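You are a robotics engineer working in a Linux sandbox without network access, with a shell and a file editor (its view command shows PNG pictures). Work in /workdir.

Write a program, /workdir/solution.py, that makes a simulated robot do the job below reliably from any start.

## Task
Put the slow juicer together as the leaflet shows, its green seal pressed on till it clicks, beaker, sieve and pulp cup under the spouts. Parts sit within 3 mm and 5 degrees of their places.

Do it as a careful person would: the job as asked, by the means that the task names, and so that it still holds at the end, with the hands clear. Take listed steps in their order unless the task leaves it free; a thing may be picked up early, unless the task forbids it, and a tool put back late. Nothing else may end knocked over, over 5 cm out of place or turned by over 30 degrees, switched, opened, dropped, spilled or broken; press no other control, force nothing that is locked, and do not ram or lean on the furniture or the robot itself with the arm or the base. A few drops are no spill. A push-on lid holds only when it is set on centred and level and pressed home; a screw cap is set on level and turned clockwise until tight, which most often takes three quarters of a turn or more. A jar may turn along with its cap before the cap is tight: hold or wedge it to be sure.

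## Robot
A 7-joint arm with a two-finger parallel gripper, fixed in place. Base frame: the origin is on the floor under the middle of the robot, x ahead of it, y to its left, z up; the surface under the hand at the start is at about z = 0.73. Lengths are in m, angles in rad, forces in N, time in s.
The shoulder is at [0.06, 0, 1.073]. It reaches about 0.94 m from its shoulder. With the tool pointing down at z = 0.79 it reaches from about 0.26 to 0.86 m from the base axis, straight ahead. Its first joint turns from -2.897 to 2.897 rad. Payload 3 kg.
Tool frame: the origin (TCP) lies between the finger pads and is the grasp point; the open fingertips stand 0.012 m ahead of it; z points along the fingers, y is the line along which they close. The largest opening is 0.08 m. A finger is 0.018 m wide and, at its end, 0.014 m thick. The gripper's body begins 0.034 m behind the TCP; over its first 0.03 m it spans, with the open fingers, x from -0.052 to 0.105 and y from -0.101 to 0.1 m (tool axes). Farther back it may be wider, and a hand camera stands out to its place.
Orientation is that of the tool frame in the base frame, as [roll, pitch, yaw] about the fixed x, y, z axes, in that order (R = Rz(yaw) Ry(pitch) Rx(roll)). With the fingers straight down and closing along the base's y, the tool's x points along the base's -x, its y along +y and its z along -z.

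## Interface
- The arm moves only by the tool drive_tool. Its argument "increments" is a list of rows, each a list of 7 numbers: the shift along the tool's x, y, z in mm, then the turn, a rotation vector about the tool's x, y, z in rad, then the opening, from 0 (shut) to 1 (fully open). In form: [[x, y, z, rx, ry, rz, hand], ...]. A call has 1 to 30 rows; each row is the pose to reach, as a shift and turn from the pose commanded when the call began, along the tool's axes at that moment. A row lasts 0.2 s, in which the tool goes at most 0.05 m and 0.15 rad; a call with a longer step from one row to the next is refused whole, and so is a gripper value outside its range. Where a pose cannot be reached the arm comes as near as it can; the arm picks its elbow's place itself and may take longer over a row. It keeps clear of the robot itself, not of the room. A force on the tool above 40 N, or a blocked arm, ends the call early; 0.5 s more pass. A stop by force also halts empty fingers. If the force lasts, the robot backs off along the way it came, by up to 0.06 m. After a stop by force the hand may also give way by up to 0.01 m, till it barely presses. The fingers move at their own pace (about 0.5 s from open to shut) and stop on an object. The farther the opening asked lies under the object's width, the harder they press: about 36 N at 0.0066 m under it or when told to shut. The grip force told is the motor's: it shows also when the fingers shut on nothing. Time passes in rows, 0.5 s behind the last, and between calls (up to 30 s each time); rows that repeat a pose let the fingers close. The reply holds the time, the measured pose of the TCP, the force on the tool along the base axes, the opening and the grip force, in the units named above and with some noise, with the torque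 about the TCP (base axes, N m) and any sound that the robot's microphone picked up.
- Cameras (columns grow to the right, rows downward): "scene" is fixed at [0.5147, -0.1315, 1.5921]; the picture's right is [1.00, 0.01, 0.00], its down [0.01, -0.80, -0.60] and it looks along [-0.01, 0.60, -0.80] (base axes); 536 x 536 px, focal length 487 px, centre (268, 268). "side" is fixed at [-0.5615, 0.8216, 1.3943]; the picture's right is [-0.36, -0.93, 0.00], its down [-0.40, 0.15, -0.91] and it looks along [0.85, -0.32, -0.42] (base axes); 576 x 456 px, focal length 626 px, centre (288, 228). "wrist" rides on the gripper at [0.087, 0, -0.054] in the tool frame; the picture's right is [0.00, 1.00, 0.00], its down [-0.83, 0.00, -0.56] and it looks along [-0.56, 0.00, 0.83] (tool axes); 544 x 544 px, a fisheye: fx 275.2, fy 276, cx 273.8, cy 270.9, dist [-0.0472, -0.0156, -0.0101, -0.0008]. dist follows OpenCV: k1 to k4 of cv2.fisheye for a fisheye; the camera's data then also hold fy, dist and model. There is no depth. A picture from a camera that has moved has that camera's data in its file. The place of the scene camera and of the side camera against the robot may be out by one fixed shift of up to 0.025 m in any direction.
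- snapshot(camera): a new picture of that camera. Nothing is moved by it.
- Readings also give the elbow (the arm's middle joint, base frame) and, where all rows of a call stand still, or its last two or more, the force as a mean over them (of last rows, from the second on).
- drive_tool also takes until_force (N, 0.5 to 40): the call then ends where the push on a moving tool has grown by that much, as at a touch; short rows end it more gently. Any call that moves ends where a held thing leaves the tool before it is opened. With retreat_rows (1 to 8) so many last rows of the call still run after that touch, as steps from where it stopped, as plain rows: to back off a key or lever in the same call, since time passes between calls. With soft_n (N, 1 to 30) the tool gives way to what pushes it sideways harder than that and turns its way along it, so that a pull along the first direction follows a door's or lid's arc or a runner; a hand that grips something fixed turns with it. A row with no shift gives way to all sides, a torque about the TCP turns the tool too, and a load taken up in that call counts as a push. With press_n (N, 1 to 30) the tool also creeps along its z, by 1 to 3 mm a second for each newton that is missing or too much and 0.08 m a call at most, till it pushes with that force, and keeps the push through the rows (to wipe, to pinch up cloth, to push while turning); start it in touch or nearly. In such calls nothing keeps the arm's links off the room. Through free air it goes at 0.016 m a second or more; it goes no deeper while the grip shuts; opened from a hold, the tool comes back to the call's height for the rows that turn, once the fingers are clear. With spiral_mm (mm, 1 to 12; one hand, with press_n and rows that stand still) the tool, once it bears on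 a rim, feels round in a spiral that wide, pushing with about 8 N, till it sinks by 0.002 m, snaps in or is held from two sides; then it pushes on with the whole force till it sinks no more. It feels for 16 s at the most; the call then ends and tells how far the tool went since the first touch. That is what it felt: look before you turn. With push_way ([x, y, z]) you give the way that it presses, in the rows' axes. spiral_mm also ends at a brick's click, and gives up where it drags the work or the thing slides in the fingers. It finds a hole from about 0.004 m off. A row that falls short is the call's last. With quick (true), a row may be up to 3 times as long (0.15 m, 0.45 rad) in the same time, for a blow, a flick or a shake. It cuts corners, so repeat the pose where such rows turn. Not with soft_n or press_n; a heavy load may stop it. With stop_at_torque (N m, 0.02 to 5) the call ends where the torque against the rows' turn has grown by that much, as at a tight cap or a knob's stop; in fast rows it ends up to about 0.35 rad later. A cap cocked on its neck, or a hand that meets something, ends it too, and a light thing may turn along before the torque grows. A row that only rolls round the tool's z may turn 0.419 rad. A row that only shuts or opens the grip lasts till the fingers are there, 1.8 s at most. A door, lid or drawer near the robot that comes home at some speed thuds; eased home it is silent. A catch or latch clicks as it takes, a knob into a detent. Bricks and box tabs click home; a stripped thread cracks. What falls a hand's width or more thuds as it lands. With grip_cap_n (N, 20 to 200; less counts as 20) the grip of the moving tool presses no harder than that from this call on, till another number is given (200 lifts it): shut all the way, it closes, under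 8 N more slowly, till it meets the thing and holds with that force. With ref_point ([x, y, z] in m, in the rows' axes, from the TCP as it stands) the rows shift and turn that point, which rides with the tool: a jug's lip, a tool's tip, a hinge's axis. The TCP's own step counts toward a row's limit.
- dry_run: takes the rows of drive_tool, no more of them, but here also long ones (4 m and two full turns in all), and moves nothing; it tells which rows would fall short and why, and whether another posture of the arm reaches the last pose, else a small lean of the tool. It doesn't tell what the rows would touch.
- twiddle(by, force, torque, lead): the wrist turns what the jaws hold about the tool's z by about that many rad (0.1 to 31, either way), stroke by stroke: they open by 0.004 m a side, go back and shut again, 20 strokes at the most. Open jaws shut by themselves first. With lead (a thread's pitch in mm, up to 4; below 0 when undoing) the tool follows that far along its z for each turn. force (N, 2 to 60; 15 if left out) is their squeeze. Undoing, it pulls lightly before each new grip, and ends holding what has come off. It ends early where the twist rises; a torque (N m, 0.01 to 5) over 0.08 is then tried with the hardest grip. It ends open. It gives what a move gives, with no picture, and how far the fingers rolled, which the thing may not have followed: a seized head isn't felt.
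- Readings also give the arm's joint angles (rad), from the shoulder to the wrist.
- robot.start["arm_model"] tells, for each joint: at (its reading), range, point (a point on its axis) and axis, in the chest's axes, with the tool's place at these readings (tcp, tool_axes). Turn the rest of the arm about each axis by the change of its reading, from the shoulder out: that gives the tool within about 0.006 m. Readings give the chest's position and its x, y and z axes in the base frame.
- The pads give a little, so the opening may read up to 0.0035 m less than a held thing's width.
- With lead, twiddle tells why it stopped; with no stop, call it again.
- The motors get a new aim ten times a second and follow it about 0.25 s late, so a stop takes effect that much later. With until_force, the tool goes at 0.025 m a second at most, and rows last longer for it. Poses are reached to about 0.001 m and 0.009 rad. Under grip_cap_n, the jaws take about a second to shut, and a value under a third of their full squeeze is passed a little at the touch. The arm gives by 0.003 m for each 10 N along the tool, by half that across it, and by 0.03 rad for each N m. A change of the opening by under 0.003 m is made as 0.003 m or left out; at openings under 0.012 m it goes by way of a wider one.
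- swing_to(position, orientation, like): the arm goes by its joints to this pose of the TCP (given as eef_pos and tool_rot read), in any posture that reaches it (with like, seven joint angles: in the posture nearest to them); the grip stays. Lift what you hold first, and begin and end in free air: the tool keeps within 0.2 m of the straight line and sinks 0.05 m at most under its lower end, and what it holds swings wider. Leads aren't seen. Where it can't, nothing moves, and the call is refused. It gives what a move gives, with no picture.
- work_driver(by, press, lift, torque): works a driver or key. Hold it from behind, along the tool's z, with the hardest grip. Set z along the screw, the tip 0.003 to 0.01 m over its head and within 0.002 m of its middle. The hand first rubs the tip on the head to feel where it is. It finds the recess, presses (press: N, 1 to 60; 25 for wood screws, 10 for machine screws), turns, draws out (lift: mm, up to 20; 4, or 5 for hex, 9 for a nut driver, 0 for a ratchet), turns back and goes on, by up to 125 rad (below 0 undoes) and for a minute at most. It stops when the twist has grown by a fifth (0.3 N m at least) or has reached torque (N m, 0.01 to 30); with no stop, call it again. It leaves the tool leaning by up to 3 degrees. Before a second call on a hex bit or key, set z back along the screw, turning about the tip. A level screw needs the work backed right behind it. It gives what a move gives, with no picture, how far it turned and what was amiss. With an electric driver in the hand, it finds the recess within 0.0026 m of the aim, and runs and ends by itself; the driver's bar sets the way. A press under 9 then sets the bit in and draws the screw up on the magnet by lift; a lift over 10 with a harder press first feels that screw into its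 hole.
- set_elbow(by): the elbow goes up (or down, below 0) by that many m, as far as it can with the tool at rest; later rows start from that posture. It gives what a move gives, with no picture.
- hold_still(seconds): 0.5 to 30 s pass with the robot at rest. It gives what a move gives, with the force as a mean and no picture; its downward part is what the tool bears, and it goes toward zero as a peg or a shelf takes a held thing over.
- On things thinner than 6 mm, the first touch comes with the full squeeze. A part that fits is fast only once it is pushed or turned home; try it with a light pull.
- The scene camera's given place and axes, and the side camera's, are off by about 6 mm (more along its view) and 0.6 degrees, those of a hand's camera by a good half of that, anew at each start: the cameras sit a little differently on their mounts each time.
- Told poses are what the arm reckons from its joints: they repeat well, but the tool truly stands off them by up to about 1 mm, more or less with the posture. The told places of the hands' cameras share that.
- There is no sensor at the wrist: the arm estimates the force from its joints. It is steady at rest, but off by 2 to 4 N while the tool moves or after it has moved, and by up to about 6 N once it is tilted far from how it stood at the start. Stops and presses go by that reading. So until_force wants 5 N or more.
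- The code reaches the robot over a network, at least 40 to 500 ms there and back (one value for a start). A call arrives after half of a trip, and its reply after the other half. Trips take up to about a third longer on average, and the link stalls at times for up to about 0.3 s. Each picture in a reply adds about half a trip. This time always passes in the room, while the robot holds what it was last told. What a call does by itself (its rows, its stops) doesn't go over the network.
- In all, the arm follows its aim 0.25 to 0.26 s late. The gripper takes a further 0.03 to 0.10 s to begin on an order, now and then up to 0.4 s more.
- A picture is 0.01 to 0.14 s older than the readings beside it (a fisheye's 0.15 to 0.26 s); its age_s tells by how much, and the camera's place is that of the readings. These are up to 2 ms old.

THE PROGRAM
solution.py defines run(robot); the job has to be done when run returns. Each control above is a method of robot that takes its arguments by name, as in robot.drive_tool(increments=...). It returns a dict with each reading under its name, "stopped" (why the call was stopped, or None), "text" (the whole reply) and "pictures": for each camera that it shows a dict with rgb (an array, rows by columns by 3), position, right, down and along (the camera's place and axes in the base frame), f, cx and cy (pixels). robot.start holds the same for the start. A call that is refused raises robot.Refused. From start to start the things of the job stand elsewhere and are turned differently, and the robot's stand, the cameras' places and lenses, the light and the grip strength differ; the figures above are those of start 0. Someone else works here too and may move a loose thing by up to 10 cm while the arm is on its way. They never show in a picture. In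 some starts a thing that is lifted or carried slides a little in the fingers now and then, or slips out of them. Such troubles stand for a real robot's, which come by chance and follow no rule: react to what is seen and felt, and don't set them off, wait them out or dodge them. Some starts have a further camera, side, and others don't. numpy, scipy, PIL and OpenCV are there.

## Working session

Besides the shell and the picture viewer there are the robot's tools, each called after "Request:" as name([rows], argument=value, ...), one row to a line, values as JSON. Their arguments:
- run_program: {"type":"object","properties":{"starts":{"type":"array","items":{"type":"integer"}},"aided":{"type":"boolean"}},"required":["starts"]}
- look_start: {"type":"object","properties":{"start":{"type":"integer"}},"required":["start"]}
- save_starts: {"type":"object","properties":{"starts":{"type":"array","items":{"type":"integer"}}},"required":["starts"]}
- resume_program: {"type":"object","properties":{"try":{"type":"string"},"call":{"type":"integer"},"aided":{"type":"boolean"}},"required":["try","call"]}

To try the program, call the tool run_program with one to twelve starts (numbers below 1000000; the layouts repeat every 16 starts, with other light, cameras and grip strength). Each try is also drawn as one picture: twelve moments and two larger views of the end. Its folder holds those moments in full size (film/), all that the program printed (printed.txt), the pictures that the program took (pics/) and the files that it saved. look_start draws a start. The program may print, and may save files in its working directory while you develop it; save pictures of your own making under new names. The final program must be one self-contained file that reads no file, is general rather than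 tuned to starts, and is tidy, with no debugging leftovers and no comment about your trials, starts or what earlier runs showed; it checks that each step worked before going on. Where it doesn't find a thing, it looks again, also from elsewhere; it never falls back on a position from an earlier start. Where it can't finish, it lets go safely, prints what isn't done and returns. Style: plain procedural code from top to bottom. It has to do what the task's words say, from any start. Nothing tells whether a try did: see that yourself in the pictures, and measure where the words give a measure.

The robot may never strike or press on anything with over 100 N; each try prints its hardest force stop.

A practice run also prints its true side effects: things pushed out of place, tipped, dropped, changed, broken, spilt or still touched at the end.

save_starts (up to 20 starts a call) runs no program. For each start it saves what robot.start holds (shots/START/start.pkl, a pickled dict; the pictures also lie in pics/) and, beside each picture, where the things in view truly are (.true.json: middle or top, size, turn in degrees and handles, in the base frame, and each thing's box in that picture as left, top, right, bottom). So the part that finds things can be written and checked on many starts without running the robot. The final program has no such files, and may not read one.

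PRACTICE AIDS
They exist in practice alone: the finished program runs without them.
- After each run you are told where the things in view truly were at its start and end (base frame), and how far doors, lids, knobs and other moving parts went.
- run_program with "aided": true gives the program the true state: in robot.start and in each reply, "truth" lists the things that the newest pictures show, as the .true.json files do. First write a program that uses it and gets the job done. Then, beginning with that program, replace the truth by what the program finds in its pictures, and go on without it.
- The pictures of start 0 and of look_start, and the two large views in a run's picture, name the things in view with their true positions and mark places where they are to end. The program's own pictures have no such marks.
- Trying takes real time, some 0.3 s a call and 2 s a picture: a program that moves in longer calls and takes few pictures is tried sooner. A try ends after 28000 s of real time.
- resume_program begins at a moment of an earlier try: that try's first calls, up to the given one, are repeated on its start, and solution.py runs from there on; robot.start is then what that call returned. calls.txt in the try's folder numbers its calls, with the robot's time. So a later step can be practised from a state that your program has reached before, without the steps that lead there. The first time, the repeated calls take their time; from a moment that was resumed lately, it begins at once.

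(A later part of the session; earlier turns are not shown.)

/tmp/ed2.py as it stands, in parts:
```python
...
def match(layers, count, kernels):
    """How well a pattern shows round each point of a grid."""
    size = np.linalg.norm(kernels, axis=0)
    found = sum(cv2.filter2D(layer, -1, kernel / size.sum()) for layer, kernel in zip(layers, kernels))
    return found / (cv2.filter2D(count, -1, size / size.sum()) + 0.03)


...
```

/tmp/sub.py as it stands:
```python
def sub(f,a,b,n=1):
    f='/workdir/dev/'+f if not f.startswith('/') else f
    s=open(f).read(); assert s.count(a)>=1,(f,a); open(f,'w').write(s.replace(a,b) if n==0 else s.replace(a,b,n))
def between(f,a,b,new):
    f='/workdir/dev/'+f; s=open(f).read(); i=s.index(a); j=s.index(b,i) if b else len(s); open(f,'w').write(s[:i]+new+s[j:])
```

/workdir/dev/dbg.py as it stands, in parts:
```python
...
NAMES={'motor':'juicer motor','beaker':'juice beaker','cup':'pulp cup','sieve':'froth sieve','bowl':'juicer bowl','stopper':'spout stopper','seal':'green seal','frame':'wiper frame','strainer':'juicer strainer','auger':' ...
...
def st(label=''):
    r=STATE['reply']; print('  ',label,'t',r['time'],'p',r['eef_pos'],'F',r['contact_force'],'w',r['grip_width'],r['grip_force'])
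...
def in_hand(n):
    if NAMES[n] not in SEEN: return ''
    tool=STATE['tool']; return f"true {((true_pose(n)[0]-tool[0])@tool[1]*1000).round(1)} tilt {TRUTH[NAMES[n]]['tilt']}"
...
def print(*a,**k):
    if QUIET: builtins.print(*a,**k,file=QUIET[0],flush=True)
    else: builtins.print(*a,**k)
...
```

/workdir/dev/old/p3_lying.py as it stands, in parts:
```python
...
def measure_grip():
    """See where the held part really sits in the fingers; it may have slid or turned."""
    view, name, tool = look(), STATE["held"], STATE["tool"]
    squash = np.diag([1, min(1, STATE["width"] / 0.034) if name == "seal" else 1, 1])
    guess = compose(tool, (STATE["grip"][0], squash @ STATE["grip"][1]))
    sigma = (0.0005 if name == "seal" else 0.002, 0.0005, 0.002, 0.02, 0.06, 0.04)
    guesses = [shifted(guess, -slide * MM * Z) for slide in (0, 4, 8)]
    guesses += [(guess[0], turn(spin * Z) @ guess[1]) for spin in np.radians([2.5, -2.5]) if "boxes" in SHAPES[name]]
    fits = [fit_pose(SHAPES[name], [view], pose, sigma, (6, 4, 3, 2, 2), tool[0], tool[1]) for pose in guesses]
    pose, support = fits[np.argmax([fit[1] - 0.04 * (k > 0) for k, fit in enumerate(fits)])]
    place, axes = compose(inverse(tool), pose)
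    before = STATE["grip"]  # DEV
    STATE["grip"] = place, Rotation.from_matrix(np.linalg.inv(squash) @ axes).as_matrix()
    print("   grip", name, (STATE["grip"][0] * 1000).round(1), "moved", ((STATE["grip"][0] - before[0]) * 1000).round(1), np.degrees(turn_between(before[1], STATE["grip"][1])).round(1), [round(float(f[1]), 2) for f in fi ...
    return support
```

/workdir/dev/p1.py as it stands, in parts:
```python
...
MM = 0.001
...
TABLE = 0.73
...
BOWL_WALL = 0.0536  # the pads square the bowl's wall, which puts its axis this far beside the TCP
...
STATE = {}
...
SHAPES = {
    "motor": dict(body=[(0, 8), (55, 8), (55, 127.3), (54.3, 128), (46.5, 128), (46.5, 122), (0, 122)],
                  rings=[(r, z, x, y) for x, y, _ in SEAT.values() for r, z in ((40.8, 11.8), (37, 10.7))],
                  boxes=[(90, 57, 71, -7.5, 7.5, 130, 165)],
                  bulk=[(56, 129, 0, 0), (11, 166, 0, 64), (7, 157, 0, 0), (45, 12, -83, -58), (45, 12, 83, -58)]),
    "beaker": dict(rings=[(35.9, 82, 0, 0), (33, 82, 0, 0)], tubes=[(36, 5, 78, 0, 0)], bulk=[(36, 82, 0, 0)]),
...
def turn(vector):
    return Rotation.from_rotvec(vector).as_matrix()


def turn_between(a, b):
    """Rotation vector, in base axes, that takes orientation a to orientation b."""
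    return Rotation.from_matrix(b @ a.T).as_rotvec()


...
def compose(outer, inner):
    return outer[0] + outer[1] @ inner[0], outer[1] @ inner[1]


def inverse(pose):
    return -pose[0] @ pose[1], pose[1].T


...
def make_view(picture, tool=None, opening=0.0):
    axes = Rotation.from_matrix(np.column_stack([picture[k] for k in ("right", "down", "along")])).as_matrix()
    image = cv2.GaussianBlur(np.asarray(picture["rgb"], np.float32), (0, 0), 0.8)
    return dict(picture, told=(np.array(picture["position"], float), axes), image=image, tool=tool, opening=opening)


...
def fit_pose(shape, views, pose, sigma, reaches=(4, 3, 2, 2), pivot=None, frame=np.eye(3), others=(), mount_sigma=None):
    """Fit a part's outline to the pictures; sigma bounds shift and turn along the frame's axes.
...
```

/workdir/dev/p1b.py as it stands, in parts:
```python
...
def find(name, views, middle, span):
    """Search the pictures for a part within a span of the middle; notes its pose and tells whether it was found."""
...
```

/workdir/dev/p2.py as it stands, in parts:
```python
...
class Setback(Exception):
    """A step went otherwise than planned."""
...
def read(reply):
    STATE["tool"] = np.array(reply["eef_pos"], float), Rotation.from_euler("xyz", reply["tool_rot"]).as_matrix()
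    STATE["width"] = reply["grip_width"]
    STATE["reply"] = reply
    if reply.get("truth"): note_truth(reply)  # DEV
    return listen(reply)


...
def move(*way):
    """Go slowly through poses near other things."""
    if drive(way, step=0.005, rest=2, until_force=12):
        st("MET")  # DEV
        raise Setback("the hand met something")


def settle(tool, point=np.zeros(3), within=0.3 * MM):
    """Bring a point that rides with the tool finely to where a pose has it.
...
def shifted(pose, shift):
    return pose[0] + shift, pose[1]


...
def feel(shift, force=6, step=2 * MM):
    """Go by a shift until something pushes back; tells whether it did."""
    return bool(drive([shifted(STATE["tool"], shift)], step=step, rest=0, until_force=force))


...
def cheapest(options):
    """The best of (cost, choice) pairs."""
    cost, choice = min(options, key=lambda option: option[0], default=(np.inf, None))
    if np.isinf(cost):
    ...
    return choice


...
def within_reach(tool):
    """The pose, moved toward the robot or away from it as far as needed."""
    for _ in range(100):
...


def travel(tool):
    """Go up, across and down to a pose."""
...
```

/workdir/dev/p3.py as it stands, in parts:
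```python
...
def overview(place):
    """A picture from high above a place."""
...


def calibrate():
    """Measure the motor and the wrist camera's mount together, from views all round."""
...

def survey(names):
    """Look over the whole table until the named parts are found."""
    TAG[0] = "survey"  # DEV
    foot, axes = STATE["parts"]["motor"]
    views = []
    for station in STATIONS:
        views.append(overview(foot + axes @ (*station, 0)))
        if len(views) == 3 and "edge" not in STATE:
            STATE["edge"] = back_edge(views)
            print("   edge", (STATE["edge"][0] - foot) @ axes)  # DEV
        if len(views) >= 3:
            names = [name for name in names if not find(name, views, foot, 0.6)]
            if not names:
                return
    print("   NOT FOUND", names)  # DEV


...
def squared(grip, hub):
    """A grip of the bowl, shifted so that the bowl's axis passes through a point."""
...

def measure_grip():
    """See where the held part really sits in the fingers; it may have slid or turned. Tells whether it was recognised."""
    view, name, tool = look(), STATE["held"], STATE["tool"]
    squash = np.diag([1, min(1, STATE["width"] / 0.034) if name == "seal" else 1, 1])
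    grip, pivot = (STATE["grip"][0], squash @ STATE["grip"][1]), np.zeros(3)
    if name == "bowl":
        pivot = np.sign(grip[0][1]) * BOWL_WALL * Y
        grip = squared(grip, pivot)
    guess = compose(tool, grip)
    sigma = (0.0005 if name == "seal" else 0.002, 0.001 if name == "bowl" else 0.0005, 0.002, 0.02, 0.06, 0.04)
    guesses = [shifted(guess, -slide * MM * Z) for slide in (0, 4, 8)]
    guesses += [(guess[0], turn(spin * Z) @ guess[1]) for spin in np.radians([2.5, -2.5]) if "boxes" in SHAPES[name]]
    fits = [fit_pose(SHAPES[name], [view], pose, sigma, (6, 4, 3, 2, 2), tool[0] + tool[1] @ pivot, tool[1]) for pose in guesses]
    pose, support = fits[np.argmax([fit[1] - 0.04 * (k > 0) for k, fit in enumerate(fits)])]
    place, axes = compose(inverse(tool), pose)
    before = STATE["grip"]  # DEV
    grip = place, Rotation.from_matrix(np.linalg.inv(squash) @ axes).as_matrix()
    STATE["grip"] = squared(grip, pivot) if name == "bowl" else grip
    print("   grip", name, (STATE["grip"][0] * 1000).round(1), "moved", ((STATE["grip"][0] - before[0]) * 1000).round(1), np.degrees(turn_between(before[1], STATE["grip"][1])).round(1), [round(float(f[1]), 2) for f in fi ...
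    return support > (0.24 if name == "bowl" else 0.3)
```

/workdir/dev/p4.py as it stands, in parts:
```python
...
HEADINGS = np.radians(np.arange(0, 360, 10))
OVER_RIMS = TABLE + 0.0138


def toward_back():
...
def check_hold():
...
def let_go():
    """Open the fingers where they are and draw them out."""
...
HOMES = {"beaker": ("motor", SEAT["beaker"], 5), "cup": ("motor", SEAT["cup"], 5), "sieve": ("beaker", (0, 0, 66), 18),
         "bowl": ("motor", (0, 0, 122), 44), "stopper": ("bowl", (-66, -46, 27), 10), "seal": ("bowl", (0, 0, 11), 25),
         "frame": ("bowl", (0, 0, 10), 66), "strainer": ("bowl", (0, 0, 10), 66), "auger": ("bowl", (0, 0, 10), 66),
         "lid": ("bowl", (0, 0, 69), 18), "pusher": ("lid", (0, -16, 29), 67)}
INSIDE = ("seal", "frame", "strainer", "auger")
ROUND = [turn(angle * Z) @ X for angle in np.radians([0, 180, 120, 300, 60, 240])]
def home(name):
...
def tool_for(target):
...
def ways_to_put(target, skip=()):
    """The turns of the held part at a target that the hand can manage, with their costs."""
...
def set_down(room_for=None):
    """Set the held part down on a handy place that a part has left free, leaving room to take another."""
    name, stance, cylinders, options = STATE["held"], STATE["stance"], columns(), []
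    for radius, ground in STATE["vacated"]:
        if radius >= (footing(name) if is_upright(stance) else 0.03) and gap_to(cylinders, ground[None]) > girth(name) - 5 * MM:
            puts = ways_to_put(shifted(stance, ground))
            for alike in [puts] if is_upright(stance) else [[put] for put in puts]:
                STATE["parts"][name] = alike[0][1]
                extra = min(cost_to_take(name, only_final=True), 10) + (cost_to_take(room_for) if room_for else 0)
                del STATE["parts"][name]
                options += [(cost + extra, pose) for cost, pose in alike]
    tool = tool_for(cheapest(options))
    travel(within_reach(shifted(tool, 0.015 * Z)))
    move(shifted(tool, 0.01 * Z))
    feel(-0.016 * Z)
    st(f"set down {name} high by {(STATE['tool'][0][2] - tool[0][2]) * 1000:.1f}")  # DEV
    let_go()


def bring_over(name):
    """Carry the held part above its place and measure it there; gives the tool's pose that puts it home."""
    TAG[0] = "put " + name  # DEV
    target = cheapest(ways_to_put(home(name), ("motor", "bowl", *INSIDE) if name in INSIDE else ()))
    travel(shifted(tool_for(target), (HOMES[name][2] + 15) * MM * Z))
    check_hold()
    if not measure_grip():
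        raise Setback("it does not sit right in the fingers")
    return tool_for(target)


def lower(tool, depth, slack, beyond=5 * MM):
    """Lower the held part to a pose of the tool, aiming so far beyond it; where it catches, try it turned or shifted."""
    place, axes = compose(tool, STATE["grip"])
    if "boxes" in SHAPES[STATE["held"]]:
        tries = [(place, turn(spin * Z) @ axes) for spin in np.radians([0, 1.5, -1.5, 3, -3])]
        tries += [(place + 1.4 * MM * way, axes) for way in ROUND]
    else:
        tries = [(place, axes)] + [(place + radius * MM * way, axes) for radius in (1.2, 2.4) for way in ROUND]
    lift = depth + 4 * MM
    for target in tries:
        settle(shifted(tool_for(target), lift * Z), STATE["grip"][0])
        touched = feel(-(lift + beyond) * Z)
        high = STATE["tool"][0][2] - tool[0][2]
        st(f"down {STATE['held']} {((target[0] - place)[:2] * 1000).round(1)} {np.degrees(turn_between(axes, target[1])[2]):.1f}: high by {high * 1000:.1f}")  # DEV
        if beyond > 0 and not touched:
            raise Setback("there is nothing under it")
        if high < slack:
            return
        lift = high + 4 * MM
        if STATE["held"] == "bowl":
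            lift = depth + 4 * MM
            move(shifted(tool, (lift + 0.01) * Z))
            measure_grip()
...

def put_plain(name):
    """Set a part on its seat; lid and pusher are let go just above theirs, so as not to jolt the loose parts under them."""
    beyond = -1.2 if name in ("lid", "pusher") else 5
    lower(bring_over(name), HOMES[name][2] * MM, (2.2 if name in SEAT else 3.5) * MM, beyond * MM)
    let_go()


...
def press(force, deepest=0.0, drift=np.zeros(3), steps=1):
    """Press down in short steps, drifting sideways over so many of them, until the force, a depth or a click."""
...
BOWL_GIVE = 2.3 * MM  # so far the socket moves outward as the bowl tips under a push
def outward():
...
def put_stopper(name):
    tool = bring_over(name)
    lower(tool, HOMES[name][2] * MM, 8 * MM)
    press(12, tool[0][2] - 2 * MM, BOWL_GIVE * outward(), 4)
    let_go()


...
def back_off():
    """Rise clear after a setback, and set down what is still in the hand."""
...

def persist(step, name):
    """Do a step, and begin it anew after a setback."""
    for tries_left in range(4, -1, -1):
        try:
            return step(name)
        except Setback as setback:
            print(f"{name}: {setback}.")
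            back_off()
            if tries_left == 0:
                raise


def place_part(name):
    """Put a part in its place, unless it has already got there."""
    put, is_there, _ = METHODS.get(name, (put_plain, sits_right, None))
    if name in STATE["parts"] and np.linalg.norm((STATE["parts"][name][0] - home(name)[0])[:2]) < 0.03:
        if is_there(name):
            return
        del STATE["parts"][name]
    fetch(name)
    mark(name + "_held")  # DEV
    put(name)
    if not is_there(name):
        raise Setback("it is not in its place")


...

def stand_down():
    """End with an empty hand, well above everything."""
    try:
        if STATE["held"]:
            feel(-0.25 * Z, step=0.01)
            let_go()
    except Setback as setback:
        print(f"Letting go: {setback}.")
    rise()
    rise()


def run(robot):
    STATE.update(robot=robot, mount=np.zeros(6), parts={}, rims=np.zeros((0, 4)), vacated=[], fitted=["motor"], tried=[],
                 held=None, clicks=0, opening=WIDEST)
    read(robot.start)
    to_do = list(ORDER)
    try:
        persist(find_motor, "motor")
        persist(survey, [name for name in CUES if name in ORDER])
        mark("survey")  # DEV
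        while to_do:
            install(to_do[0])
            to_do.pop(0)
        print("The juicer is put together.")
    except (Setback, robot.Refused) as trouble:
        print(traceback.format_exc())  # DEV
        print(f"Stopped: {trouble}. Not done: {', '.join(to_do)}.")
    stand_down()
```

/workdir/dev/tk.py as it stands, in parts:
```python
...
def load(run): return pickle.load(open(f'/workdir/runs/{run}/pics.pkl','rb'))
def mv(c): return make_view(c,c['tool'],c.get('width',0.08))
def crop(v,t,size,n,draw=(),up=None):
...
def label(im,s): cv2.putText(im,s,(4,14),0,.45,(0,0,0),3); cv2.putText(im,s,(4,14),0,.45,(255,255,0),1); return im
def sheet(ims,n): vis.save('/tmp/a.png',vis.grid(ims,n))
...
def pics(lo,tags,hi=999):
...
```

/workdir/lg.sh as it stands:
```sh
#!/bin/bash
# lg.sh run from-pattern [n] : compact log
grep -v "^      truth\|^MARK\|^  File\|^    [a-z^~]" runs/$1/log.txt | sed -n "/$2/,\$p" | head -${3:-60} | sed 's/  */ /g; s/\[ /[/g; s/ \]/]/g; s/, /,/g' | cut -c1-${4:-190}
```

```bash
cd /workdir; python3 - <<'P'
import cv2,numpy as np,glob
rows=[]
for r in ('069_start211','069_start203','070_start211'):
    fs=sorted(glob.glob(f'runs/{r}/film/*.png'))
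    print([f.split('/')[-1] for f in fs])
    ims=[]
    for f in fs[:6]:
        im=cv2.imread(f); im=cv2.resize(im[130:400,130:340],None,fx=1.2,fy=1.2); cv2.putText(im,f.split('/')[-1],(4,16),0,.5,(0,255,255),2); ims.append(im)
    rows.append(np.hstack(ims))
cv2.imwrite('/tmp/a.png',np.vstack(rows))
P
head -40 runs/069_start211/calls.txt | tr '\n' ';'; echo; head -40 runs/070_start211/calls.txt | tr '\n' ';'; ./lg.sh 070_start211 motor 30
```

```text
['00_0s.png', '01_12s.png', '02_34s.png', '03_52s.png', '04_79s.png', '05_97s.png', '06_148s.png', '07_178s.png', '08_222s.png', '09_267s.png', '10_339s.png', '11_390s.png']
['00_0s.png', '01_33s.png', '02_77s.png', '03_116s.png', '04_199s.png', '05_283s.png', '06_394s.png', '07_547s.png', '08_759s.png', '09_890s.png', '10_1043s.png', '11_1178s.png']
['00_0s.png', '01_29s.png', '02_65s.png', '03_137s.png', '04_198s.png', '05_276s.png', '06_384s.png', '07_538s.png', '08_740s.png', '09_868s.png', '10_1016s.png', '11_1145s.png']
1 0.1 s snapshot;2 3.1 s drive_tool;3 4.4 s drive_tool;4 5.4 s drive_tool;5 5.6 s snapshot;6 11.6 s drive_tool;7 13.1 s drive_tool;8 14.2 s drive_tool;9 14.3 s snapshot;10 17.3 s drive_tool;11 18.6 s drive_tool;12 19.6 s drive_tool;13 19.8 s snapshot;14 22.2 s drive_tool;15 23.7 s drive_tool;16 24.7 s drive_tool;17 24.9 s snapshot;18 27.7 s drive_tool;19 28.9 s drive_tool;20 30.0 s drive_tool;21 30.2 s snapshot;22 33.0 s drive_tool;23 34.4 s drive_tool;24 35.5 s drive_tool;25 35.7 s snapshot;26 38.1 s drive_tool;27 39.3 s drive_tool;28 40.4 s drive_tool;29 40.6 s snapshot;30 43.5 s drive_tool;31 45.0 s drive_tool;32 46.1 s drive_tool;33 46.3 s snapshot;34 52.4 s drive_tool;35 53.7 s drive_tool;36 55.0 s drive_tool;37 56.1 s drive_tool;38 56.2 s snapshot;39 62.0 s drive_tool;40 63.5 s drive_tool;
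1 0.1 s snapshot;2 3.2 s drive_tool;3 4.5 s drive_tool;4 5.5 s drive_tool;5 5.7 s snapshot;6 11.8 s drive_tool;7 13.2 s drive_tool;8 14.3 s drive_tool;9 14.5 s snapshot;10 17.5 s drive_tool;11 18.7 s drive_tool;12 19.8 s drive_tool;13 20.0 s snapshot;14 22.4 s drive_tool;15 23.8 s drive_tool;16 24.9 s drive_tool;17 25.1 s snapshot;18 27.9 s drive_tool;19 29.1 s drive_tool;20 30.2 s drive_tool;21 30.4 s snapshot;22 33.1 s drive_tool;23 34.6 s drive_tool;24 35.7 s drive_tool;25 35.9 s snapshot;26 38.2 s drive_tool;27 39.5 s drive_tool;28 40.6 s drive_tool;29 40.7 s snapshot;30 43.7 s drive_tool;31 45.2 s drive_tool;32 46.3 s drive_tool;33 46.4 s snapshot;34 52.6 s drive_tool;35 53.6 s drive_tool;36 54.9 s drive_tool;37 56.0 s drive_tool;38 56.2 s snapshot;39 58.6 s drive_tool;40 59.9 s drive_tool; motor err [-1.2 -1.7 -0.4] 0.3d 0.79 7 [1.0573 1.3536 -0.6168 -7.6112 4.5104 0.1185]
 edge [0. 0.335 -0.]
 take beaker [0. 0. 78.] [50. 0.] True err [-0.8 -2. -0.2] [(0.64,0.68),(0.42,0.68)]
 gripped beaker t 118.2 p [0.6727,0.258,0.8116] F [1.5,-1.5,0.1] w 0.0713 30.7
 grip beaker [-0.8 -1. 77.9] moved [-0.6 -0.9 0.1] [0.2 -0.1 0.1] [0.75,0.62,0.31] true [-1.1 -0.1 77.4] tilt 0
 down beaker [0. 0.] 0.0: high by 0.4 t 142.2 p [0.4422,0.4187,0.8159] F [0.7,0.8,1.3] w 0.0713 30.9
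 inspect beaker [0.3 0.3 -0.2] [-0.2 -0.1 0.] 0.79 err [-0.7 -1.6 -0.4]
 take cup [0. 0. 78.] [50. 0.] True err [-0.7 -1.5 -0.2] [(0.81,0.61),(0.42,0.56)]
 gripped cup t 176.2 p [0.77,0.1768,0.8116] F [1.4,-0.7,0.1] w 0.071 30.7
 grip cup [-0.5 0.1 77.7] moved [-0.1 0.7 -0.] [-0.4 -0.4 -0.] [0.73,0.62,0.43] true [-2. -0.1 78.6] tilt 1
 down cup [0. 0.] 0.0: high by 4.2 t 194.7 p [0.5612,0.3012,0.8196] F [0.6,-2.5,-1.5] w 0.0704 29.7
 down cup [1.2 0.] 0.0: high by 4.2 t 208.3 p [0.5614,0.301,0.8196] F [1.8,-1.5,-0.6] w 0.0704 29.2
 down cup [-1.2 0.] 0.0: high by 4.2 t 222.0 p [0.5592,0.3014,0.8196] F [0.2,-1.2,-0.1] w 0.0704 29.7
 down cup [-0.6 1.] 0.0: high by 4.2 t 225.3 p [0.5603,0.3022,0.8196] F [1.1,-2.3,-0.1] w 0.0704 29.1
 down cup [0.6 -1.] 0.0: high by 4.4 t 233.1 p [0.5612,0.301,0.8198] F [0.7,-0.4,-0.3] w 0.0704 29.7
 down cup [0.6 1.] 0.0: high by 4.1 t 245.3 p [0.5613,0.302,0.8195] F [1.7,-2.9,-1.8] w 0.0704 29.0
 down cup [-0.6 -1.] 0.0: high by 3.9 t 258.9 p [0.5602,0.3002,0.8193] F [0.2,0.1,-0.3] w 0.0704 28.7
 down cup [2.4 0.] 0.0: high by 4.1 t 272.5 p [0.5629,0.3015,0.8195] F [0.9,-1.4,-0.1] w 0.0704 29.2
 down cup [-2.4 0.] 0.0: high by 4.9 t 277.3 p [0.5585,0.3016,0.8203] F [1.9,-2.0,-0.3] w 0.0703 29.1
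 down cup [-1.2 2.1] 0.0: high by 4.7 t 286.7 p [0.5597,0.3031,0.8201] F [0.6,-0.7,-0.2] w 0.0703 29.6
 down cup [1.2 -2.1] 0.0: high by 4.7 t 300.3 p [0.5618,0.2997,0.8201] F [0.7,-0.5,2.4] w 0.0703 28.9
 down cup [1.2 2.1] 0.0: high by 4.9 t 303.6 p [0.5619,0.3032,0.8203] F [0.4,-1.9,0.5] w 0.0703 28.8
 down cup [-1.2 -2.1] 0.0: high by 4.7 t 310.0 p [0.5591,0.2995,0.8201] F [2.8,-1.1,-0.5] w 0.0703 29.2
cup: it does not go in.
 set down cup high by 4.6 t 328.2 p [0.6742,0.2589,0.8161] F [1.4,-2.3,-1.5] w 0.0703 28.8
 take cup [0. 0. 78.] [50. 0.] True err [-0.9 -0.8 -0.2] [(0.85,0.77),(0.42,0.77)]
 gripped cup t 364.0 p [0.6736,0.2579,0.8116] F [2.3,-1.4,0.5] w 0.0704 31.2
 grip cup [-0.5 0.5 77.8] moved [0.1 0.1 0.] [0.1 -0.2 -0.] [0.74,0.58,0.39] true [-2.2 0.4 78.2] tilt 0
 down cup [0. 0.] 0.0: high by 0.4 t 384.2 p [0.561,0.3009,0.8159] F [0.7,-2.2,1.6] w 0.0704 31.2
 inspect cup [-0.1 0.1 0.2] [0.1 -0. 0.] 0.82 err [-0.2 -1. -0.4]
```

View /tmp/a.png

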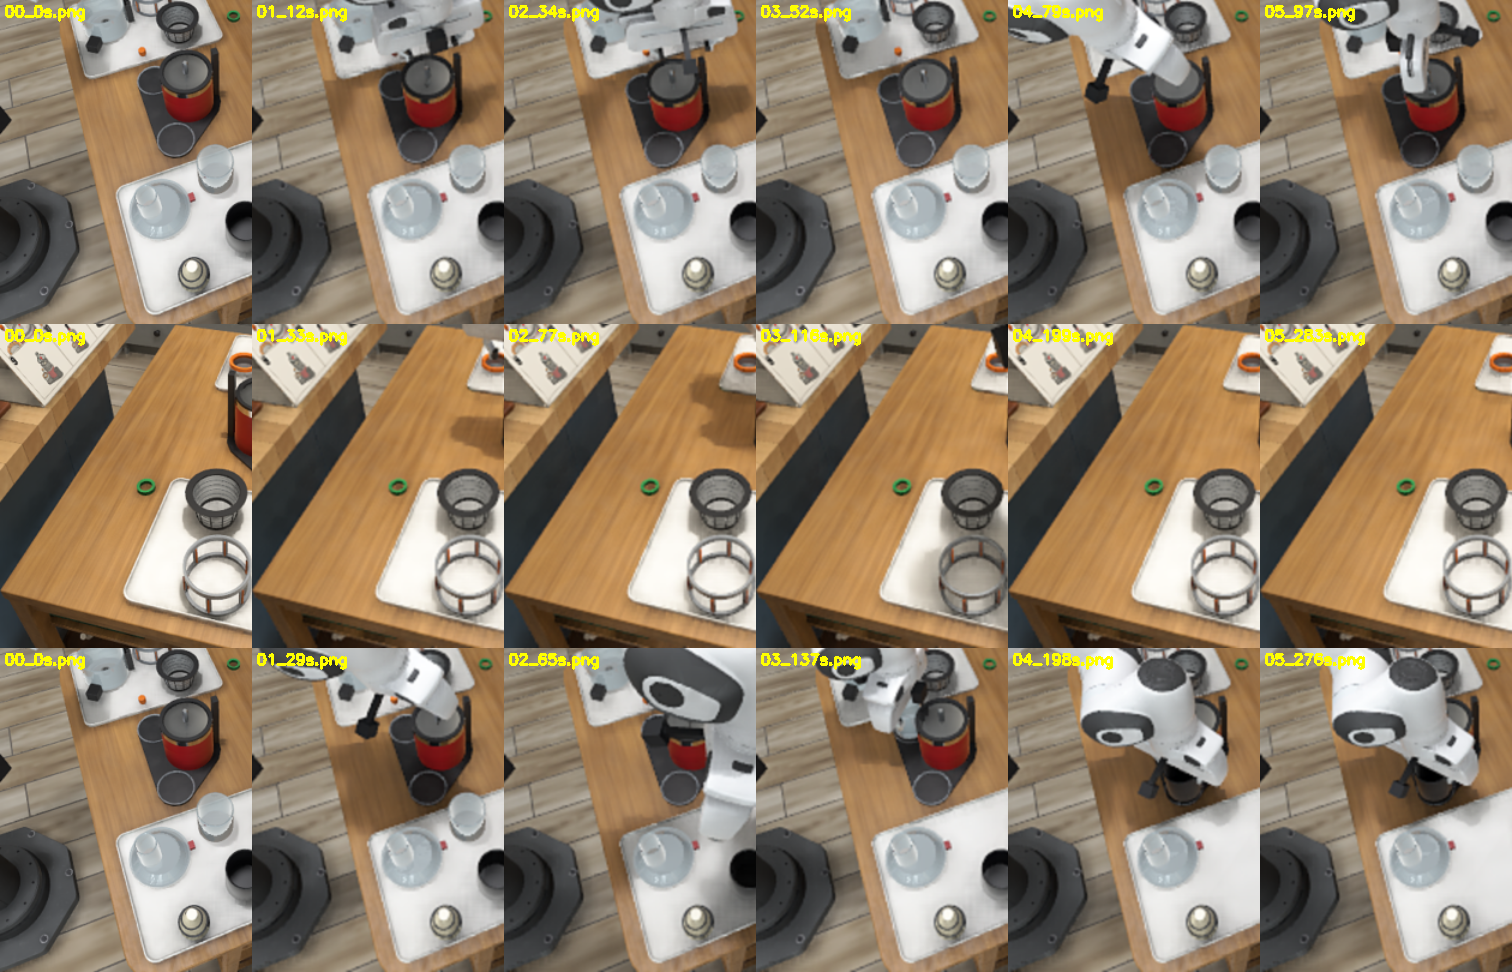

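```bash
cd /workdir; cat > /tmp/b1.py <<'P'
exec(open('/workdir/dev/tk.py').read())
from PIL import Image
P=load('070_start211'); c0=[c for c in P if c['name']=='put bowl'][0]
v0=mv(c0); STATE['mount']=c0['mount']
rel=compose(inverse(v0['told']),c0['tool'])
d=json.load(open('/workdir/runs/069_start211/pics/222_wrist.json')); d['rgb']=np.array(Image.open('/workdir/runs/069_start211/pics/222_wrist.png').convert('RGB'))
v=make_view(d); tool=compose(v['told'],rel); v=make_view(d,tool,0.0036)
print(tool[0],c0['tool'][0],c0['grip'][0]*1000, np.degrees(Rotation.from_matrix(c0['grip'][1]).as_euler('xyz')))
grip=c0['grip']; pivot=np.sign(grip[0][1])*BOWL_WALL*Y; grip=squared(grip,pivot)
g=compose(tool,grip); pv=tool[0]+tool[1]@pivot
res=[]
for pitch in np.arange(-20,21,2.5):
  for slide in (0,4,8):
    for spin in (0,4,-4,8,-8):
        R=turn(np.radians(pitch)*tool[1][:,1]); p=(pv+R@(g[0]-pv)-slide*MM*Z, R@turn(np.radians(spin)*Z)@g[1])
        f=fit_pose(SHAPES['bowl'],[v],p,(0.002,0.001,0.002,0.02,0.06,0.04),(6,4,3,2,2),pv,tool[1])
        res.append((f[1],pitch,slide,spin,f[0]))
res.sort(key=lambda r:-r[0])
for r in res[:8]:
    gg=compose(inverse(tool),r[4]); print(round(r[0],2),r[1:4],gg[0]*1000,np.degrees(turn_between(grip[1],gg[1])))
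t=g[0]+0.04*Z
sheet([label(crop(v,t,0.2,600,[(SHAPES['bowl'],g)]),'expected'),label(crop(v,t,0.2,600,[(SHAPES['bowl'],res[0][4])]),'best')],2)
P
python3 /tmp/b1.py
```

```text
[0.56 0.33 0.98] [0.58 0.36 0.98] [-0.71 54.27 66.37] [-179.71    0.03  -89.74]
0.19 (np.float64(15.0), 8, 8) [15.84 55.01 72.76] [-1.87 14.54 -6.99]
0.18 (np.float64(-15.0), 4, 0) [-18.41  54.28  67.66] [ -0.67 -16.18  -0.18]
0.18 (np.float64(-12.5), 0, -8) [-14.18  53.06  65.1 ] [ -0.07 -12.09   6.77]
0.18 (np.float64(-10.0), 4, -8) [-13.78  53.61  68.77] [ -1.09 -11.68   8.67]
0.18 (np.float64(0.0), 8, 4) [-0.61 53.   74.74] [ 0.25 -0.23 -4.19]
0.18 (np.float64(15.0), 4, 4) [14.56 55.28 67.97] [-1.83 13.87 -4.09]
0.18 (np.float64(-12.5), 8, -8) [-14.86  54.41  71.4 ] [ -1.47 -12.77   6.61]
0.18 (np.float64(-20.0), 4, -4) [-20.78  53.1   65.93] [ -0.44 -18.21   4.43]
```

View /tmp/a.png

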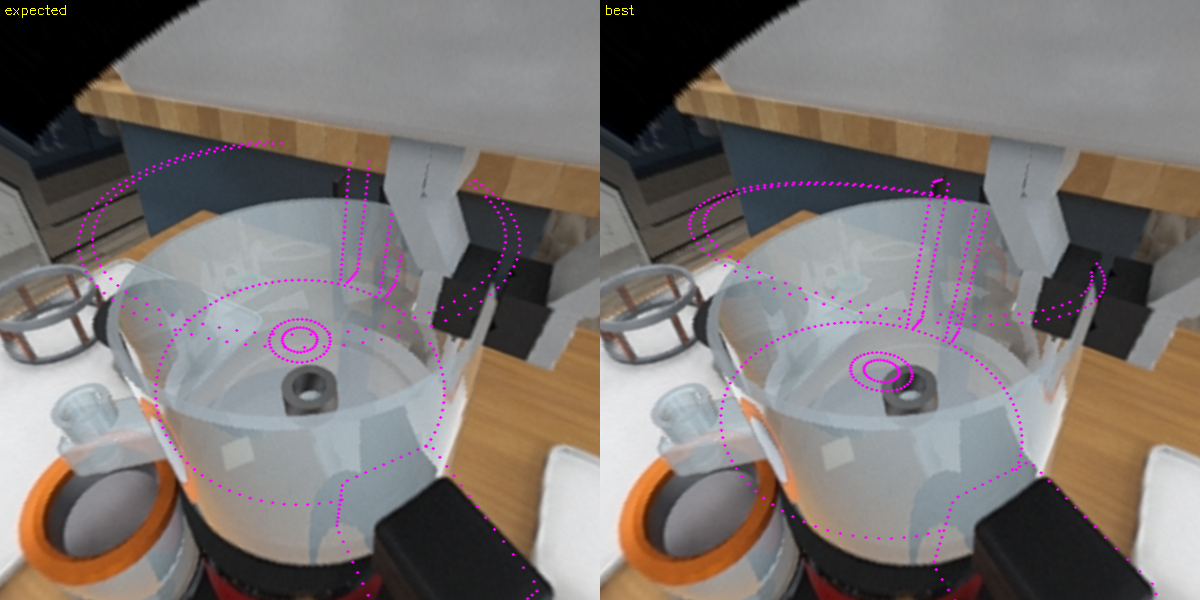

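```bash
cd /workdir; python3 - <<'P'
s=open('/tmp/b1.py').read()
s=s.replace("np.arange(-20,21,2.5)","(-5,0,5)").replace("(0,4,8):","(0,4,8,12,16,20):").replace("(0,4,-4,8,-8):","(0,-3,3,-6,6,-9,9):").replace("p=(pv+R@(g[0]-pv)-slide*MM*Z, R@turn(np.radians(spin)*Z)@g[1])","R=R@turn(np.radians(spin)*tool[1][:,0]); p=(pv+R@(g[0]-pv)-slide*MM*Z, R@g[1])")
open('/tmp/b2.py','w').write(s)
P
python3 /tmp/b2.py; grep -h "   grip " runs/0[5-7]*/log.txt | python3 -c "
import sys,re,collections
import numpy as np
d=collections.defaultdict(list)
for l in sys.stdin:
    m=re.match(r'\s+grip (\w+) \[(.*?)\] moved \[(.*?)\] \[(.*?)\] \[(.*?)\]',l)
    if m: d[m[1]].append((float(m[3].split()[2]),max(map(float,m[5].split(',')))))
for k,v in d.items():
    v=np.array(v); print(k,len(v),'slides',np.sort(v[abs(v[:,0])>1.8,0]).round(1),'minsup',np.sort(v[:,1])[:4])
"
```

```text
[0.56 0.33 0.98] [0.58 0.36 0.98] [-0.71 54.27 66.37] [-179.71    0.03  -89.74]
0.33 (0, 20, 6) [ 1.2  45.85 86.62] [ 5.9   0.21 -0.07]
0.26 (5, 20, 9) [ 5.19 43.63 82.68] [ 8.47  3.21 -0.02]
0.25 (5, 20, 6) [ 4.01 44.85 84.15] [6.67 2.89 0.18]
0.25 (0, 20, 9) [ 1.82 45.07 85.73] [ 7.43  1.14 -1.65]
0.25 (5, 16, 9) [ 7.4  42.53 80.27] [ 8.87  5.18 -1.75]
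0.25 (-5, 20, 3) [-3.44 48.5  86.09] [ 3.77 -3.74  0.1 ]
0.24 (-5, 20, 9) [-4.01 44.49 85.29] [ 8.54 -4.   -1.17]
0.24 (-5, 20, 6) [-3.65 45.42 85.76] [ 6.12 -4.02 -0.69]
beaker 40 slides [] minsup [0.56 0.57 0.62 0.66]
cup 41 slides [] minsup [0.61 0.66 0.67 0.68]
sieve 40 slides [] minsup [0.6  0.62 0.65 0.65]
bowl 70 slides [-3.4 -2.4 -2.3] minsup [0.29 0.39 0.41 0.41]
stopper 39 slides [1.9 2.4 2.5 3.  3.2 4.4] minsup [0.47 0.47 0.6  0.61]
seal 35 slides [2.5 2.5 4.1] minsup [0.17 0.19 0.19 0.35]
auger 66 slides [2.  5.5] minsup [0.39 0.44 0.47 0.47]
frame 32 slides [] minsup [0.54 0.54 0.56 0.56]
strainer 32 slides [] minsup [0.55 0.57 0.58 0.6 ]
lid 31 slides [] minsup [0.5  0.51 0.52 0.53]
pusher 31 slides [3.4] minsup [0.49 0.52 0.53 0.54]
```

View /tmp/a.png

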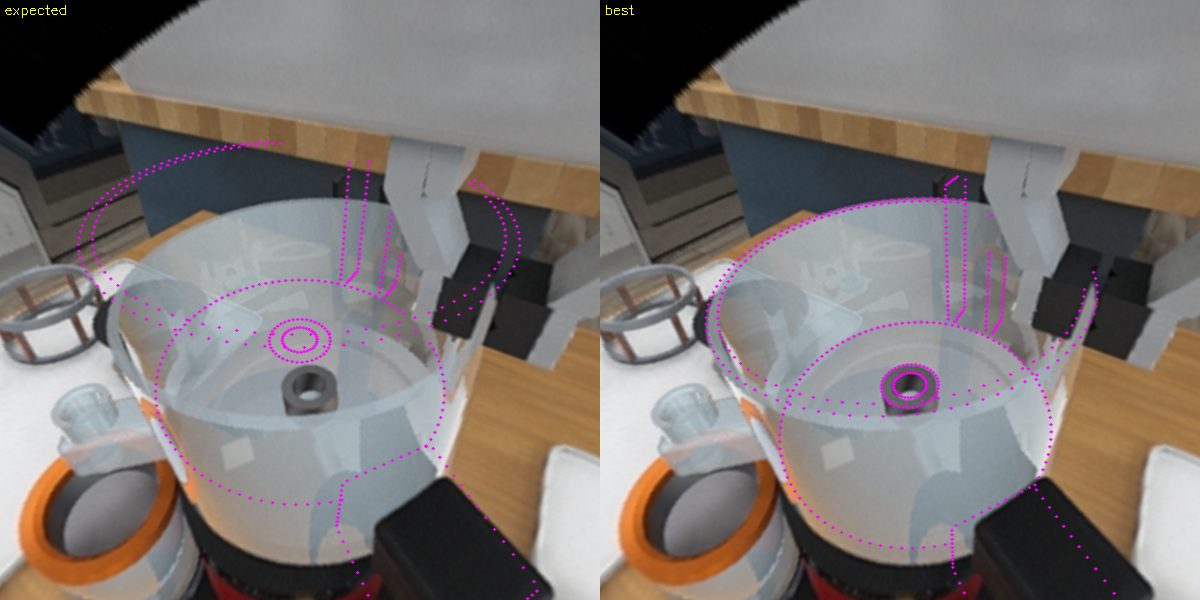

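```bash
cd /workdir; cat > /tmp/m1.py <<'P'
exec(open('/workdir/dev/tk.py').read())
n=0
for r in sorted(os.listdir('/workdir/runs')):
    if not os.path.exists(f'/workdir/runs/{r}/pics.pkl') or int(r[:3])<20: continue
    P=load(r); last={}; 
    if not P or P[0]['name']!='first': continue
    n+=1
    s=int(r.split('start')[1])%16
    for t in json.load(open(f'/workdir/shots/{s}/pics/000_scene.true.json'))['things']: last[t['name']]=(np.array(t['centre']),'start')
    touched=set()
    for k,c in enumerate(P):
        if c['held']: touched.add(NAMES[c['held']])
        for t in c['truth'] or []:
            p=np.array(t['centre'])
            if t['name'] in last and t['name'] not in touched and np.linalg.norm(p-last[t['name']][0])>0.006:
                print(r,t['name'],((p-last[t['name']][0])*1000).round(),last[t['name']][1],'->',k,c['name'])
            last[t['name']]=(p,f"{k} {c['name']}")
print(n)
P
python3 /tmp/m1.py | cut -c1-140
```

```text
048_start32 spout stopper [  3. 139.   4.] 39 take stopper -> 40 locate stopper
048_start32 green seal [-380. -122.    4.] 48 take seal -> 49 take seal
048_start40 froth sieve [-65. -46.   0.] 23 locate sieve -> 24 take sieve
053_start32 green seal [-381. -121.    4.] 36 take seal -> 37 take seal
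053_start34 green seal [-233. -237.    4.] 40 take seal -> 41 take seal
053_start39 green seal [-310. -196.    4.] 40 take seal -> 41 take seal
053_start40 juice beaker [ 47. -58.  -6.] 12 take beaker -> 13 locate beaker
053_start40 froth sieve [16. 10.  0.] 12 take beaker -> 13 locate beaker
053_start43 juicer strainer [-179.  -56.    0.] 43 take strainer -> 44 locate seal
053_start44 juicer motor [64. 57.  0.] 0 first -> 1 calibrate
053_start44 green seal [-344. -161.    4.] 47 take seal -> 48 take seal
057_start32 green seal [-381. -121.    4.] 40 take seal -> 41 take seal
057_start40 green seal [-140. -210.    0.] 38 take seal -> 39 take seal
057_start43 juicer strainer [ 317. -400.    0.] 35 take strainer -> 36 take seal
057_start43 green seal [-301. -138.    4.] 36 take seal -> 37 take seal
057_start44 green seal [-337. -168.    4.] 36 take seal -> 37 take seal
057_start51 green seal [-281. -166.    4.] 37 take seal -> 38 take seal
057_start51 chute lid [-6.  2.  0.] 64 take lid -> 65 locate lid
057_start52 green seal [-224. -230.    4.] 38 take seal -> 39 take seal
058_start56 green seal [-141. -211.    0.] 36 take seal -> 37 take seal
058_start57 chute lid [-7.  5.  0.] 62 take lid -> 63 locate lid
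058_start64 pulp cup [ 2. -6.  0.] 16 take cup -> 17 locate cup
058_start64 wiper frame [-4.  5.  0.] 40 take seal -> 41 take seal
058_start64 green seal [-384. -118.    4.] 40 take seal -> 41 take seal
058_start64 left draining tray [-6.  5.  0.] 40 take seal -> 41 take seal
058_start66 juicer motor [-59. -78.   0.] 0 first -> 1 calibrate
058_start66 wiper frame [-2. -6.  0.] 45 take stopper -> 46 put stopper
058_start66 juicer strainer [-1. -6.  0.] 45 take stopper -> 46 put stopper
058_start66 left draining tray [-2. -8.  0.] 45 take stopper -> 46 put stopper
058_start71 green seal [76. -5.  0.] 37 locate seal -> 38 take seal
058_start75 juicer strainer [ 317. -402.    0.] 35 take strainer -> 36 take seal
058_start75 green seal [-301. -137.    4.] 36 take seal -> 37 take seal
058_start76 green seal [-342. -162.    4.] 38 take seal -> 39 take seal
062_start58 wiper frame [ -64. -123.    0.] 40 take frame -> 41 take seal
062_start66 green seal [-233. -237.    4.] 39 take seal -> 40 take seal
062_start78 froth sieve [-57.  24.   0.] 19 locate sieve -> 20 take sieve
062_start81 juicer bowl [ 61. -58.   1.] 24 take bowl -> 25 locate bowl
062_start81 spout stopper [ -2. -17.  -2.] 24 take bowl -> 25 locate bowl
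062_start83 green seal [-280. -166.    4.] 36 take seal -> 37 take seal
062_start84 green seal [-225. -229.    4.] 36 take seal -> 37 take seal
062_start84 fruit pusher [-38.  44.   0.] 65 locate pusher -> 66 take pusher
062_start88 green seal [-138. -207.    0.] 36 take seal -> 37 take seal
062_start90 wiper frame [ -63. -122.    0.] 38 take frame -> 39 take seal
062_start91 juice beaker [ 14. -26.   0.] 10 locate beaker -> 11 take beaker
062_start91 juicer strainer [ 315. -401.    0.] 36 take strainer -> 37 take seal
062_start91 green seal [-301. -138.    4.] 37 take seal -> 38 take seal
062_start94 pulp cup [18. 50.  0.] 15 locate cup -> 16 take cup
062_start94 juicer bowl [ 88. -49.   2.] 26 take bowl -> 27 locate bowl
062_start94 spout stopper [  6. -31.  -2.] 26 take bowl -> 27 locate bowl
064_start13 juice beaker [ 31. 167. -10.] 12 take beaker -> 13 locate beaker
064_start40 juice beaker [-269.    3.  -10.] 12 take beaker -> 13 locate beaker
064_start40 pulp cup [18. 62.  0.] 24 locate cup -> 25 take cup
064_start84 juice beaker [-218.  -28.  -10.] 12 take beaker -> 13 locate beaker
065_start13 pulp cup [-364.  116.  -10.] 12 take cup -> 13 locate cup
065_start13 pulp cup [7. 4. 1.] 14 take cup -> 15 locate cup
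065_start13 pulp cup [-23.  38.   0.] 16 take cup -> 17 locate cup
065_start13 pulp cup [ 382. -159.    9.] 18 take cup -> 19 take cup
065_start14 juice beaker [ 77. 189.  -9.] 12 take beaker -> 13 locate beaker
065_start14 juice beaker [ -74. -188.    9.] 15 take beaker -> 16 take beaker
065_start14 pulp cup [-295.   29.   -9.] 19 take cup -> 20 locate cup
065_start14 pulp cup [1. 7. 1.] 22 take cup -> 23 locate cup
065_start14 fruit pusher [-160.  273.  -23.] 31 take pusher -> 32 locate pusher
065_start84 juice beaker [-190.  -29.   -9.] 12 take beaker -> 13 locate beaker
065_start84 pulp cup [-406.  180.   -9.] 23 take cup -> 24 locate cup
065_start84 fruit pusher [-69. 192. -19.] 32 take pusher -> 33 locate pusher
070_start211 green seal [-282. -168.    4.] 39 take seal -> 40 take seal
62
```

```bash
cd /workdir; for r in runs/057* runs/058* runs/062* runs/066* runs/067* runs/070*; do grep -h "   down " $r/log.txt | python3 -c "
import sys,re,collections
d=collections.defaultdict(list)
for l in sys.stdin:
    m=re.match(r'\s+down (\w+) .*high by (\S+)',l); d[m[1]].append(float(m[2]))
print('$r'[5:],{k:v for k,v in d.items() if len(v)>1})
"; done | grep -v "{}"; grep -h "   grip seal" runs/0[5-7]*/log.txt | awk '{print}' | grep -E "\[0\.[12]" | cut -c1-170; cat /tmp/sub.py
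```

```text
057_start40 {'auger': [5.6, 6.3, 0.9]}
057_start43 {'sieve': [3.9, 5.2, 0.2]}
057_start49 {'sieve': [4.6, 3.8, 2.9]}
057_start52 {'auger': [4.7, 4.7, 5.7, 4.6, 5.0, 4.1, 4.6, 4.4, 4.7, 4.4, 5.0, 3.5]}
058_start56 {'strainer': [7.3, 8.5, 1.7]}
058_start63 {'bowl': [30.8, 29.1, 2.5]}
058_start66 {'sieve': [4.4, 0.2], 'stopper': [9.6, 9.9, 9.7, 9.6, 9.5, 9.9, 9.4, 9.6, 7.0]}
062_start66 {'bowl': [34.9, 35.4, 30.1, 32.3, 31.6, 31.0, 33.1, 34.1, 32.2, 33.7, 31.5, 0.3]}
062_start81 {'sieve': [4.1, 4.0, 3.4]}
062_start91 {'auger': [5.7, 6.4, 0.6]}
067_start94 {'bowl': [36.1, 38.0, 31.6, 34.8, 35.3, 35.1, 35.2, 35.4, 35.1, 35.2, 34.5, 31.8, 34.3, 32.3, 35.0, 33.1, 33.5, 31.8, 34.4, 30.4, 34.7, 1.0]}
070_start211 {'cup': [4.2, 4.2, 4.2, 4.2, 4.4, 4.1, 3.9, 4.1, 4.9, 4.7, 4.7, 4.9, 4.7, 0.4]}
   grip seal [-0.5  0.2 14. ] moved [ 0.1  0.1 -0.6] [-0.1  0.4  0. ] [0.19, 0.14, 0.17] true [200.6 245.1 182.6] tilt 0
   grip seal [ 0.4 -0.1 14.5] moved [ 0.1 -0.1 -0.1] [0.  0.3 0. ] [0.17, 0.19, 0.19] true [200.1 249.7 183.6] tilt 0
   grip seal [ 0.3  0.1 13.9] moved [ 0.2 -0.1 -1.2] [0.1 1.  0. ] [0.17, 0.15, 0.15] true [20.6 19.9 55.6] tilt 180
def sub(f,a,b,n=1):
    f='/workdir/dev/'+f if not f.startswith('/') else f
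    s=open(f).read(); assert s.count(a)>=1,(f,a); open(f,'w').write(s.replace(a,b) if n==0 else s.replace(a,b,n))
def between(f,a,b,new):
    f='/workdir/dev/'+f; s=open(f).read(); i=s.index(a); j=s.index(b,i) if b else len(s); open(f,'w').write(s[:i]+new+s[j:])
```

```bash
cd /workdir; cat > /tmp/ed7.py <<'P'
exec(open('/tmp/sub.py').read())
sub('p4.py','''    travel(within_reach(shifted(tool, 0.015 * Z)))
    move(shifted(tool, 0.01 * Z))
    feel(-0.016 * Z)
''','''    travel(shifted(tool, SLIDE * Z))
    feel(-(SLIDE + 6 * MM) * Z)
''')
sub('p4.py','''OVER_RIMS = TABLE + 0.0138
''','''OVER_RIMS = TABLE + 0.0138
SLIDE = 0.028  # so much lower than expected may a part hang in the fingers
''')
between('p4.py','def bring_over(name):','def put_plain(name):','''def bring_over(name):
    """Carry the held part above its place and measure it there; gives the pose that it is to have."""
    TAG[0] = "put " + name  # DEV
    target = cheapest(ways_to_put(home(name), ("motor", "bowl", *INSIDE) if name in INSIDE else ()))
    travel(shifted(tool_for(target), (HOMES[name][2] + 15) * MM * Z))
    check_hold()
    measure_grip()
    return target


def lower(target, slack, beyond=5 * MM):
    """Lower the held part to a pose, aiming so far beyond it; where it catches, measure it anew and try it turned or shifted."""
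    (place, axes), depth = target, HOMES[STATE["held"]][2] * MM
    if "boxes" in SHAPES[STATE["held"]]:
        tries = [(place, turn(spin * Z) @ axes) for spin in np.radians([0, 1.5, -1.5, 3, -3])]
        tries += [(place + 1.4 * MM * way, axes) for way in ROUND]
    else:
        tries = [target, target] + [(place + radius * MM * way, axes) for radius in (1.2, 2.4) for way in ROUND]
    for pose in tries:
        tool = tool_for(pose)
        settle(shifted(tool, (depth + 4 * MM) * Z), STATE["grip"][0])
        touched = feel(-(depth + 4 * MM + beyond) * Z)
        st(f"down {STATE['held']} {((pose[0] - place)[:2] * 1000).round(1)} {np.degrees(turn_between(axes, pose[1])[2]):.1f}: high by {(STATE['tool'][0][2] - tool[0][2]) * 1000:.1f}")  # DEV
        if beyond > 0 and not touched:
            raise Setback("there is nothing under it")
        if STATE["tool"][0][2] < tool[0][2] + slack:
            return
        move(shifted(tool, (depth + 15 * MM) * Z))
        measure_grip()
    raise Setback("it does not go in")


''')
sub('p4.py','lower(bring_over(name), HOMES[name][2] * MM, (2.2','lower(bring_over(name), (2.2')
sub('p4.py','''    tool = bring_over(name)
    lower(tool, HOMES[name][2] * MM, 8 * MM)
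    press(12, tool[0][2] - 2 * MM, BOWL_GIVE * outward(), 4)
''','''    target = bring_over(name)
    lower(target, 8 * MM)
    press(12, tool_for(target)[0][2] - 2 * MM, BOWL_GIVE * outward(), 4)
''')
sub('p4.py','''    tool = bring_over(name)
    lowest = STATE''','''    tool = tool_for(bring_over(name))
    lowest = STATE''')
sub('p4.py','''    if not measure_grip():
        raise Setback("the auger does not sit right in the fingers")
''','''    measure_grip()
''')
between('p4.py','def persist(step, name):','def place_part(name):','''def persist(step, name):
    """Do a step, and begin it anew after a setback."""
    for attempt in range(6):
        try:
            if attempt > 0:
                back_off()
            if attempt > 1 and "edge" in STATE and "bowl" not in STATE["fitted"]:
                check_motor()
            return step(name)
        except Setback as setback:
            print(f"{name}: {setback}.")
    raise Setback(f"too many setbacks with the {name}")


''')
between('p4.py','def stand_down():','def run(robot):','''def lay_down():
    """Lower what is in the hand till it bears on something, and let go."""
    if STATE["held"]:
        feel(-0.25 * Z, step=0.01)
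        let_go()


def stand_down():
    """End with an empty hand, well above everything."""
    for step in (back_off, lay_down, rise):
        try:
            step()
        except Setback as setback:
            print(f"Standing down: {setback}.")


''')
sub('p3.py','''it may have slid or turned. Tells whether it was recognised."""''','''it may have slid or turned."""''')
sub('p3.py','''    grip = place, Rotation.from_matrix(np.linalg.inv(squash) @ axes).as_matrix()
''','''    if support < (0.24 if name == "bowl" else 0.3):
        print("   grip", name, [round(float(f[1]), 2) for f in fits], in_hand(name))  # DEV
        raise Setback(f"the {name} does not sit right in the fingers")
    grip = place, Rotation.from_matrix(np.linalg.inv(squash) @ axes).as_matrix()
''')
sub('p3.py','''    return support > (0.24 if name == "bowl" else 0.3)
''','')
sub('p3.py','''def survey(names):''','''def check_motor():
    """Look whether the motor has been moved; if so, measure it anew and reckon the parts on it along."""
    motor, mount = STATE["parts"]["motor"], STATE["mount"]
    view = overview(motor[0])
    carried = {name: STATE["parts"].pop(name) for name in STATE["fitted"][1:]}
    moved = find("motor", [view], motor[0], 0.15) and np.linalg.norm(STATE["parts"]["motor"][0] - motor[0]) > 5 * MM
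    shift = compose(STATE["parts"]["motor"], inverse(motor))
    STATE["parts"].update({name: compose(shift, pose) for name, pose in carried.items()})
    if not (moved and calibrate()):
        STATE["parts"]["motor"], STATE["mount"] = motor, mount
    shift = compose(STATE["parts"]["motor"], inverse(motor))
    STATE["parts"].update({name: compose(shift, pose) for name, pose in carried.items()})


def survey(names):''')
P
python3 /tmp/ed7.py; grep -n "measure_grip" dev/p3.py dev/p4.py
```

```text
dev/p3.py:126:def measure_grip():
dev/p4.py:205:    measure_grip()
dev/p4.py:227:        measure_grip()
dev/p4.py:361:    measure_grip()
```

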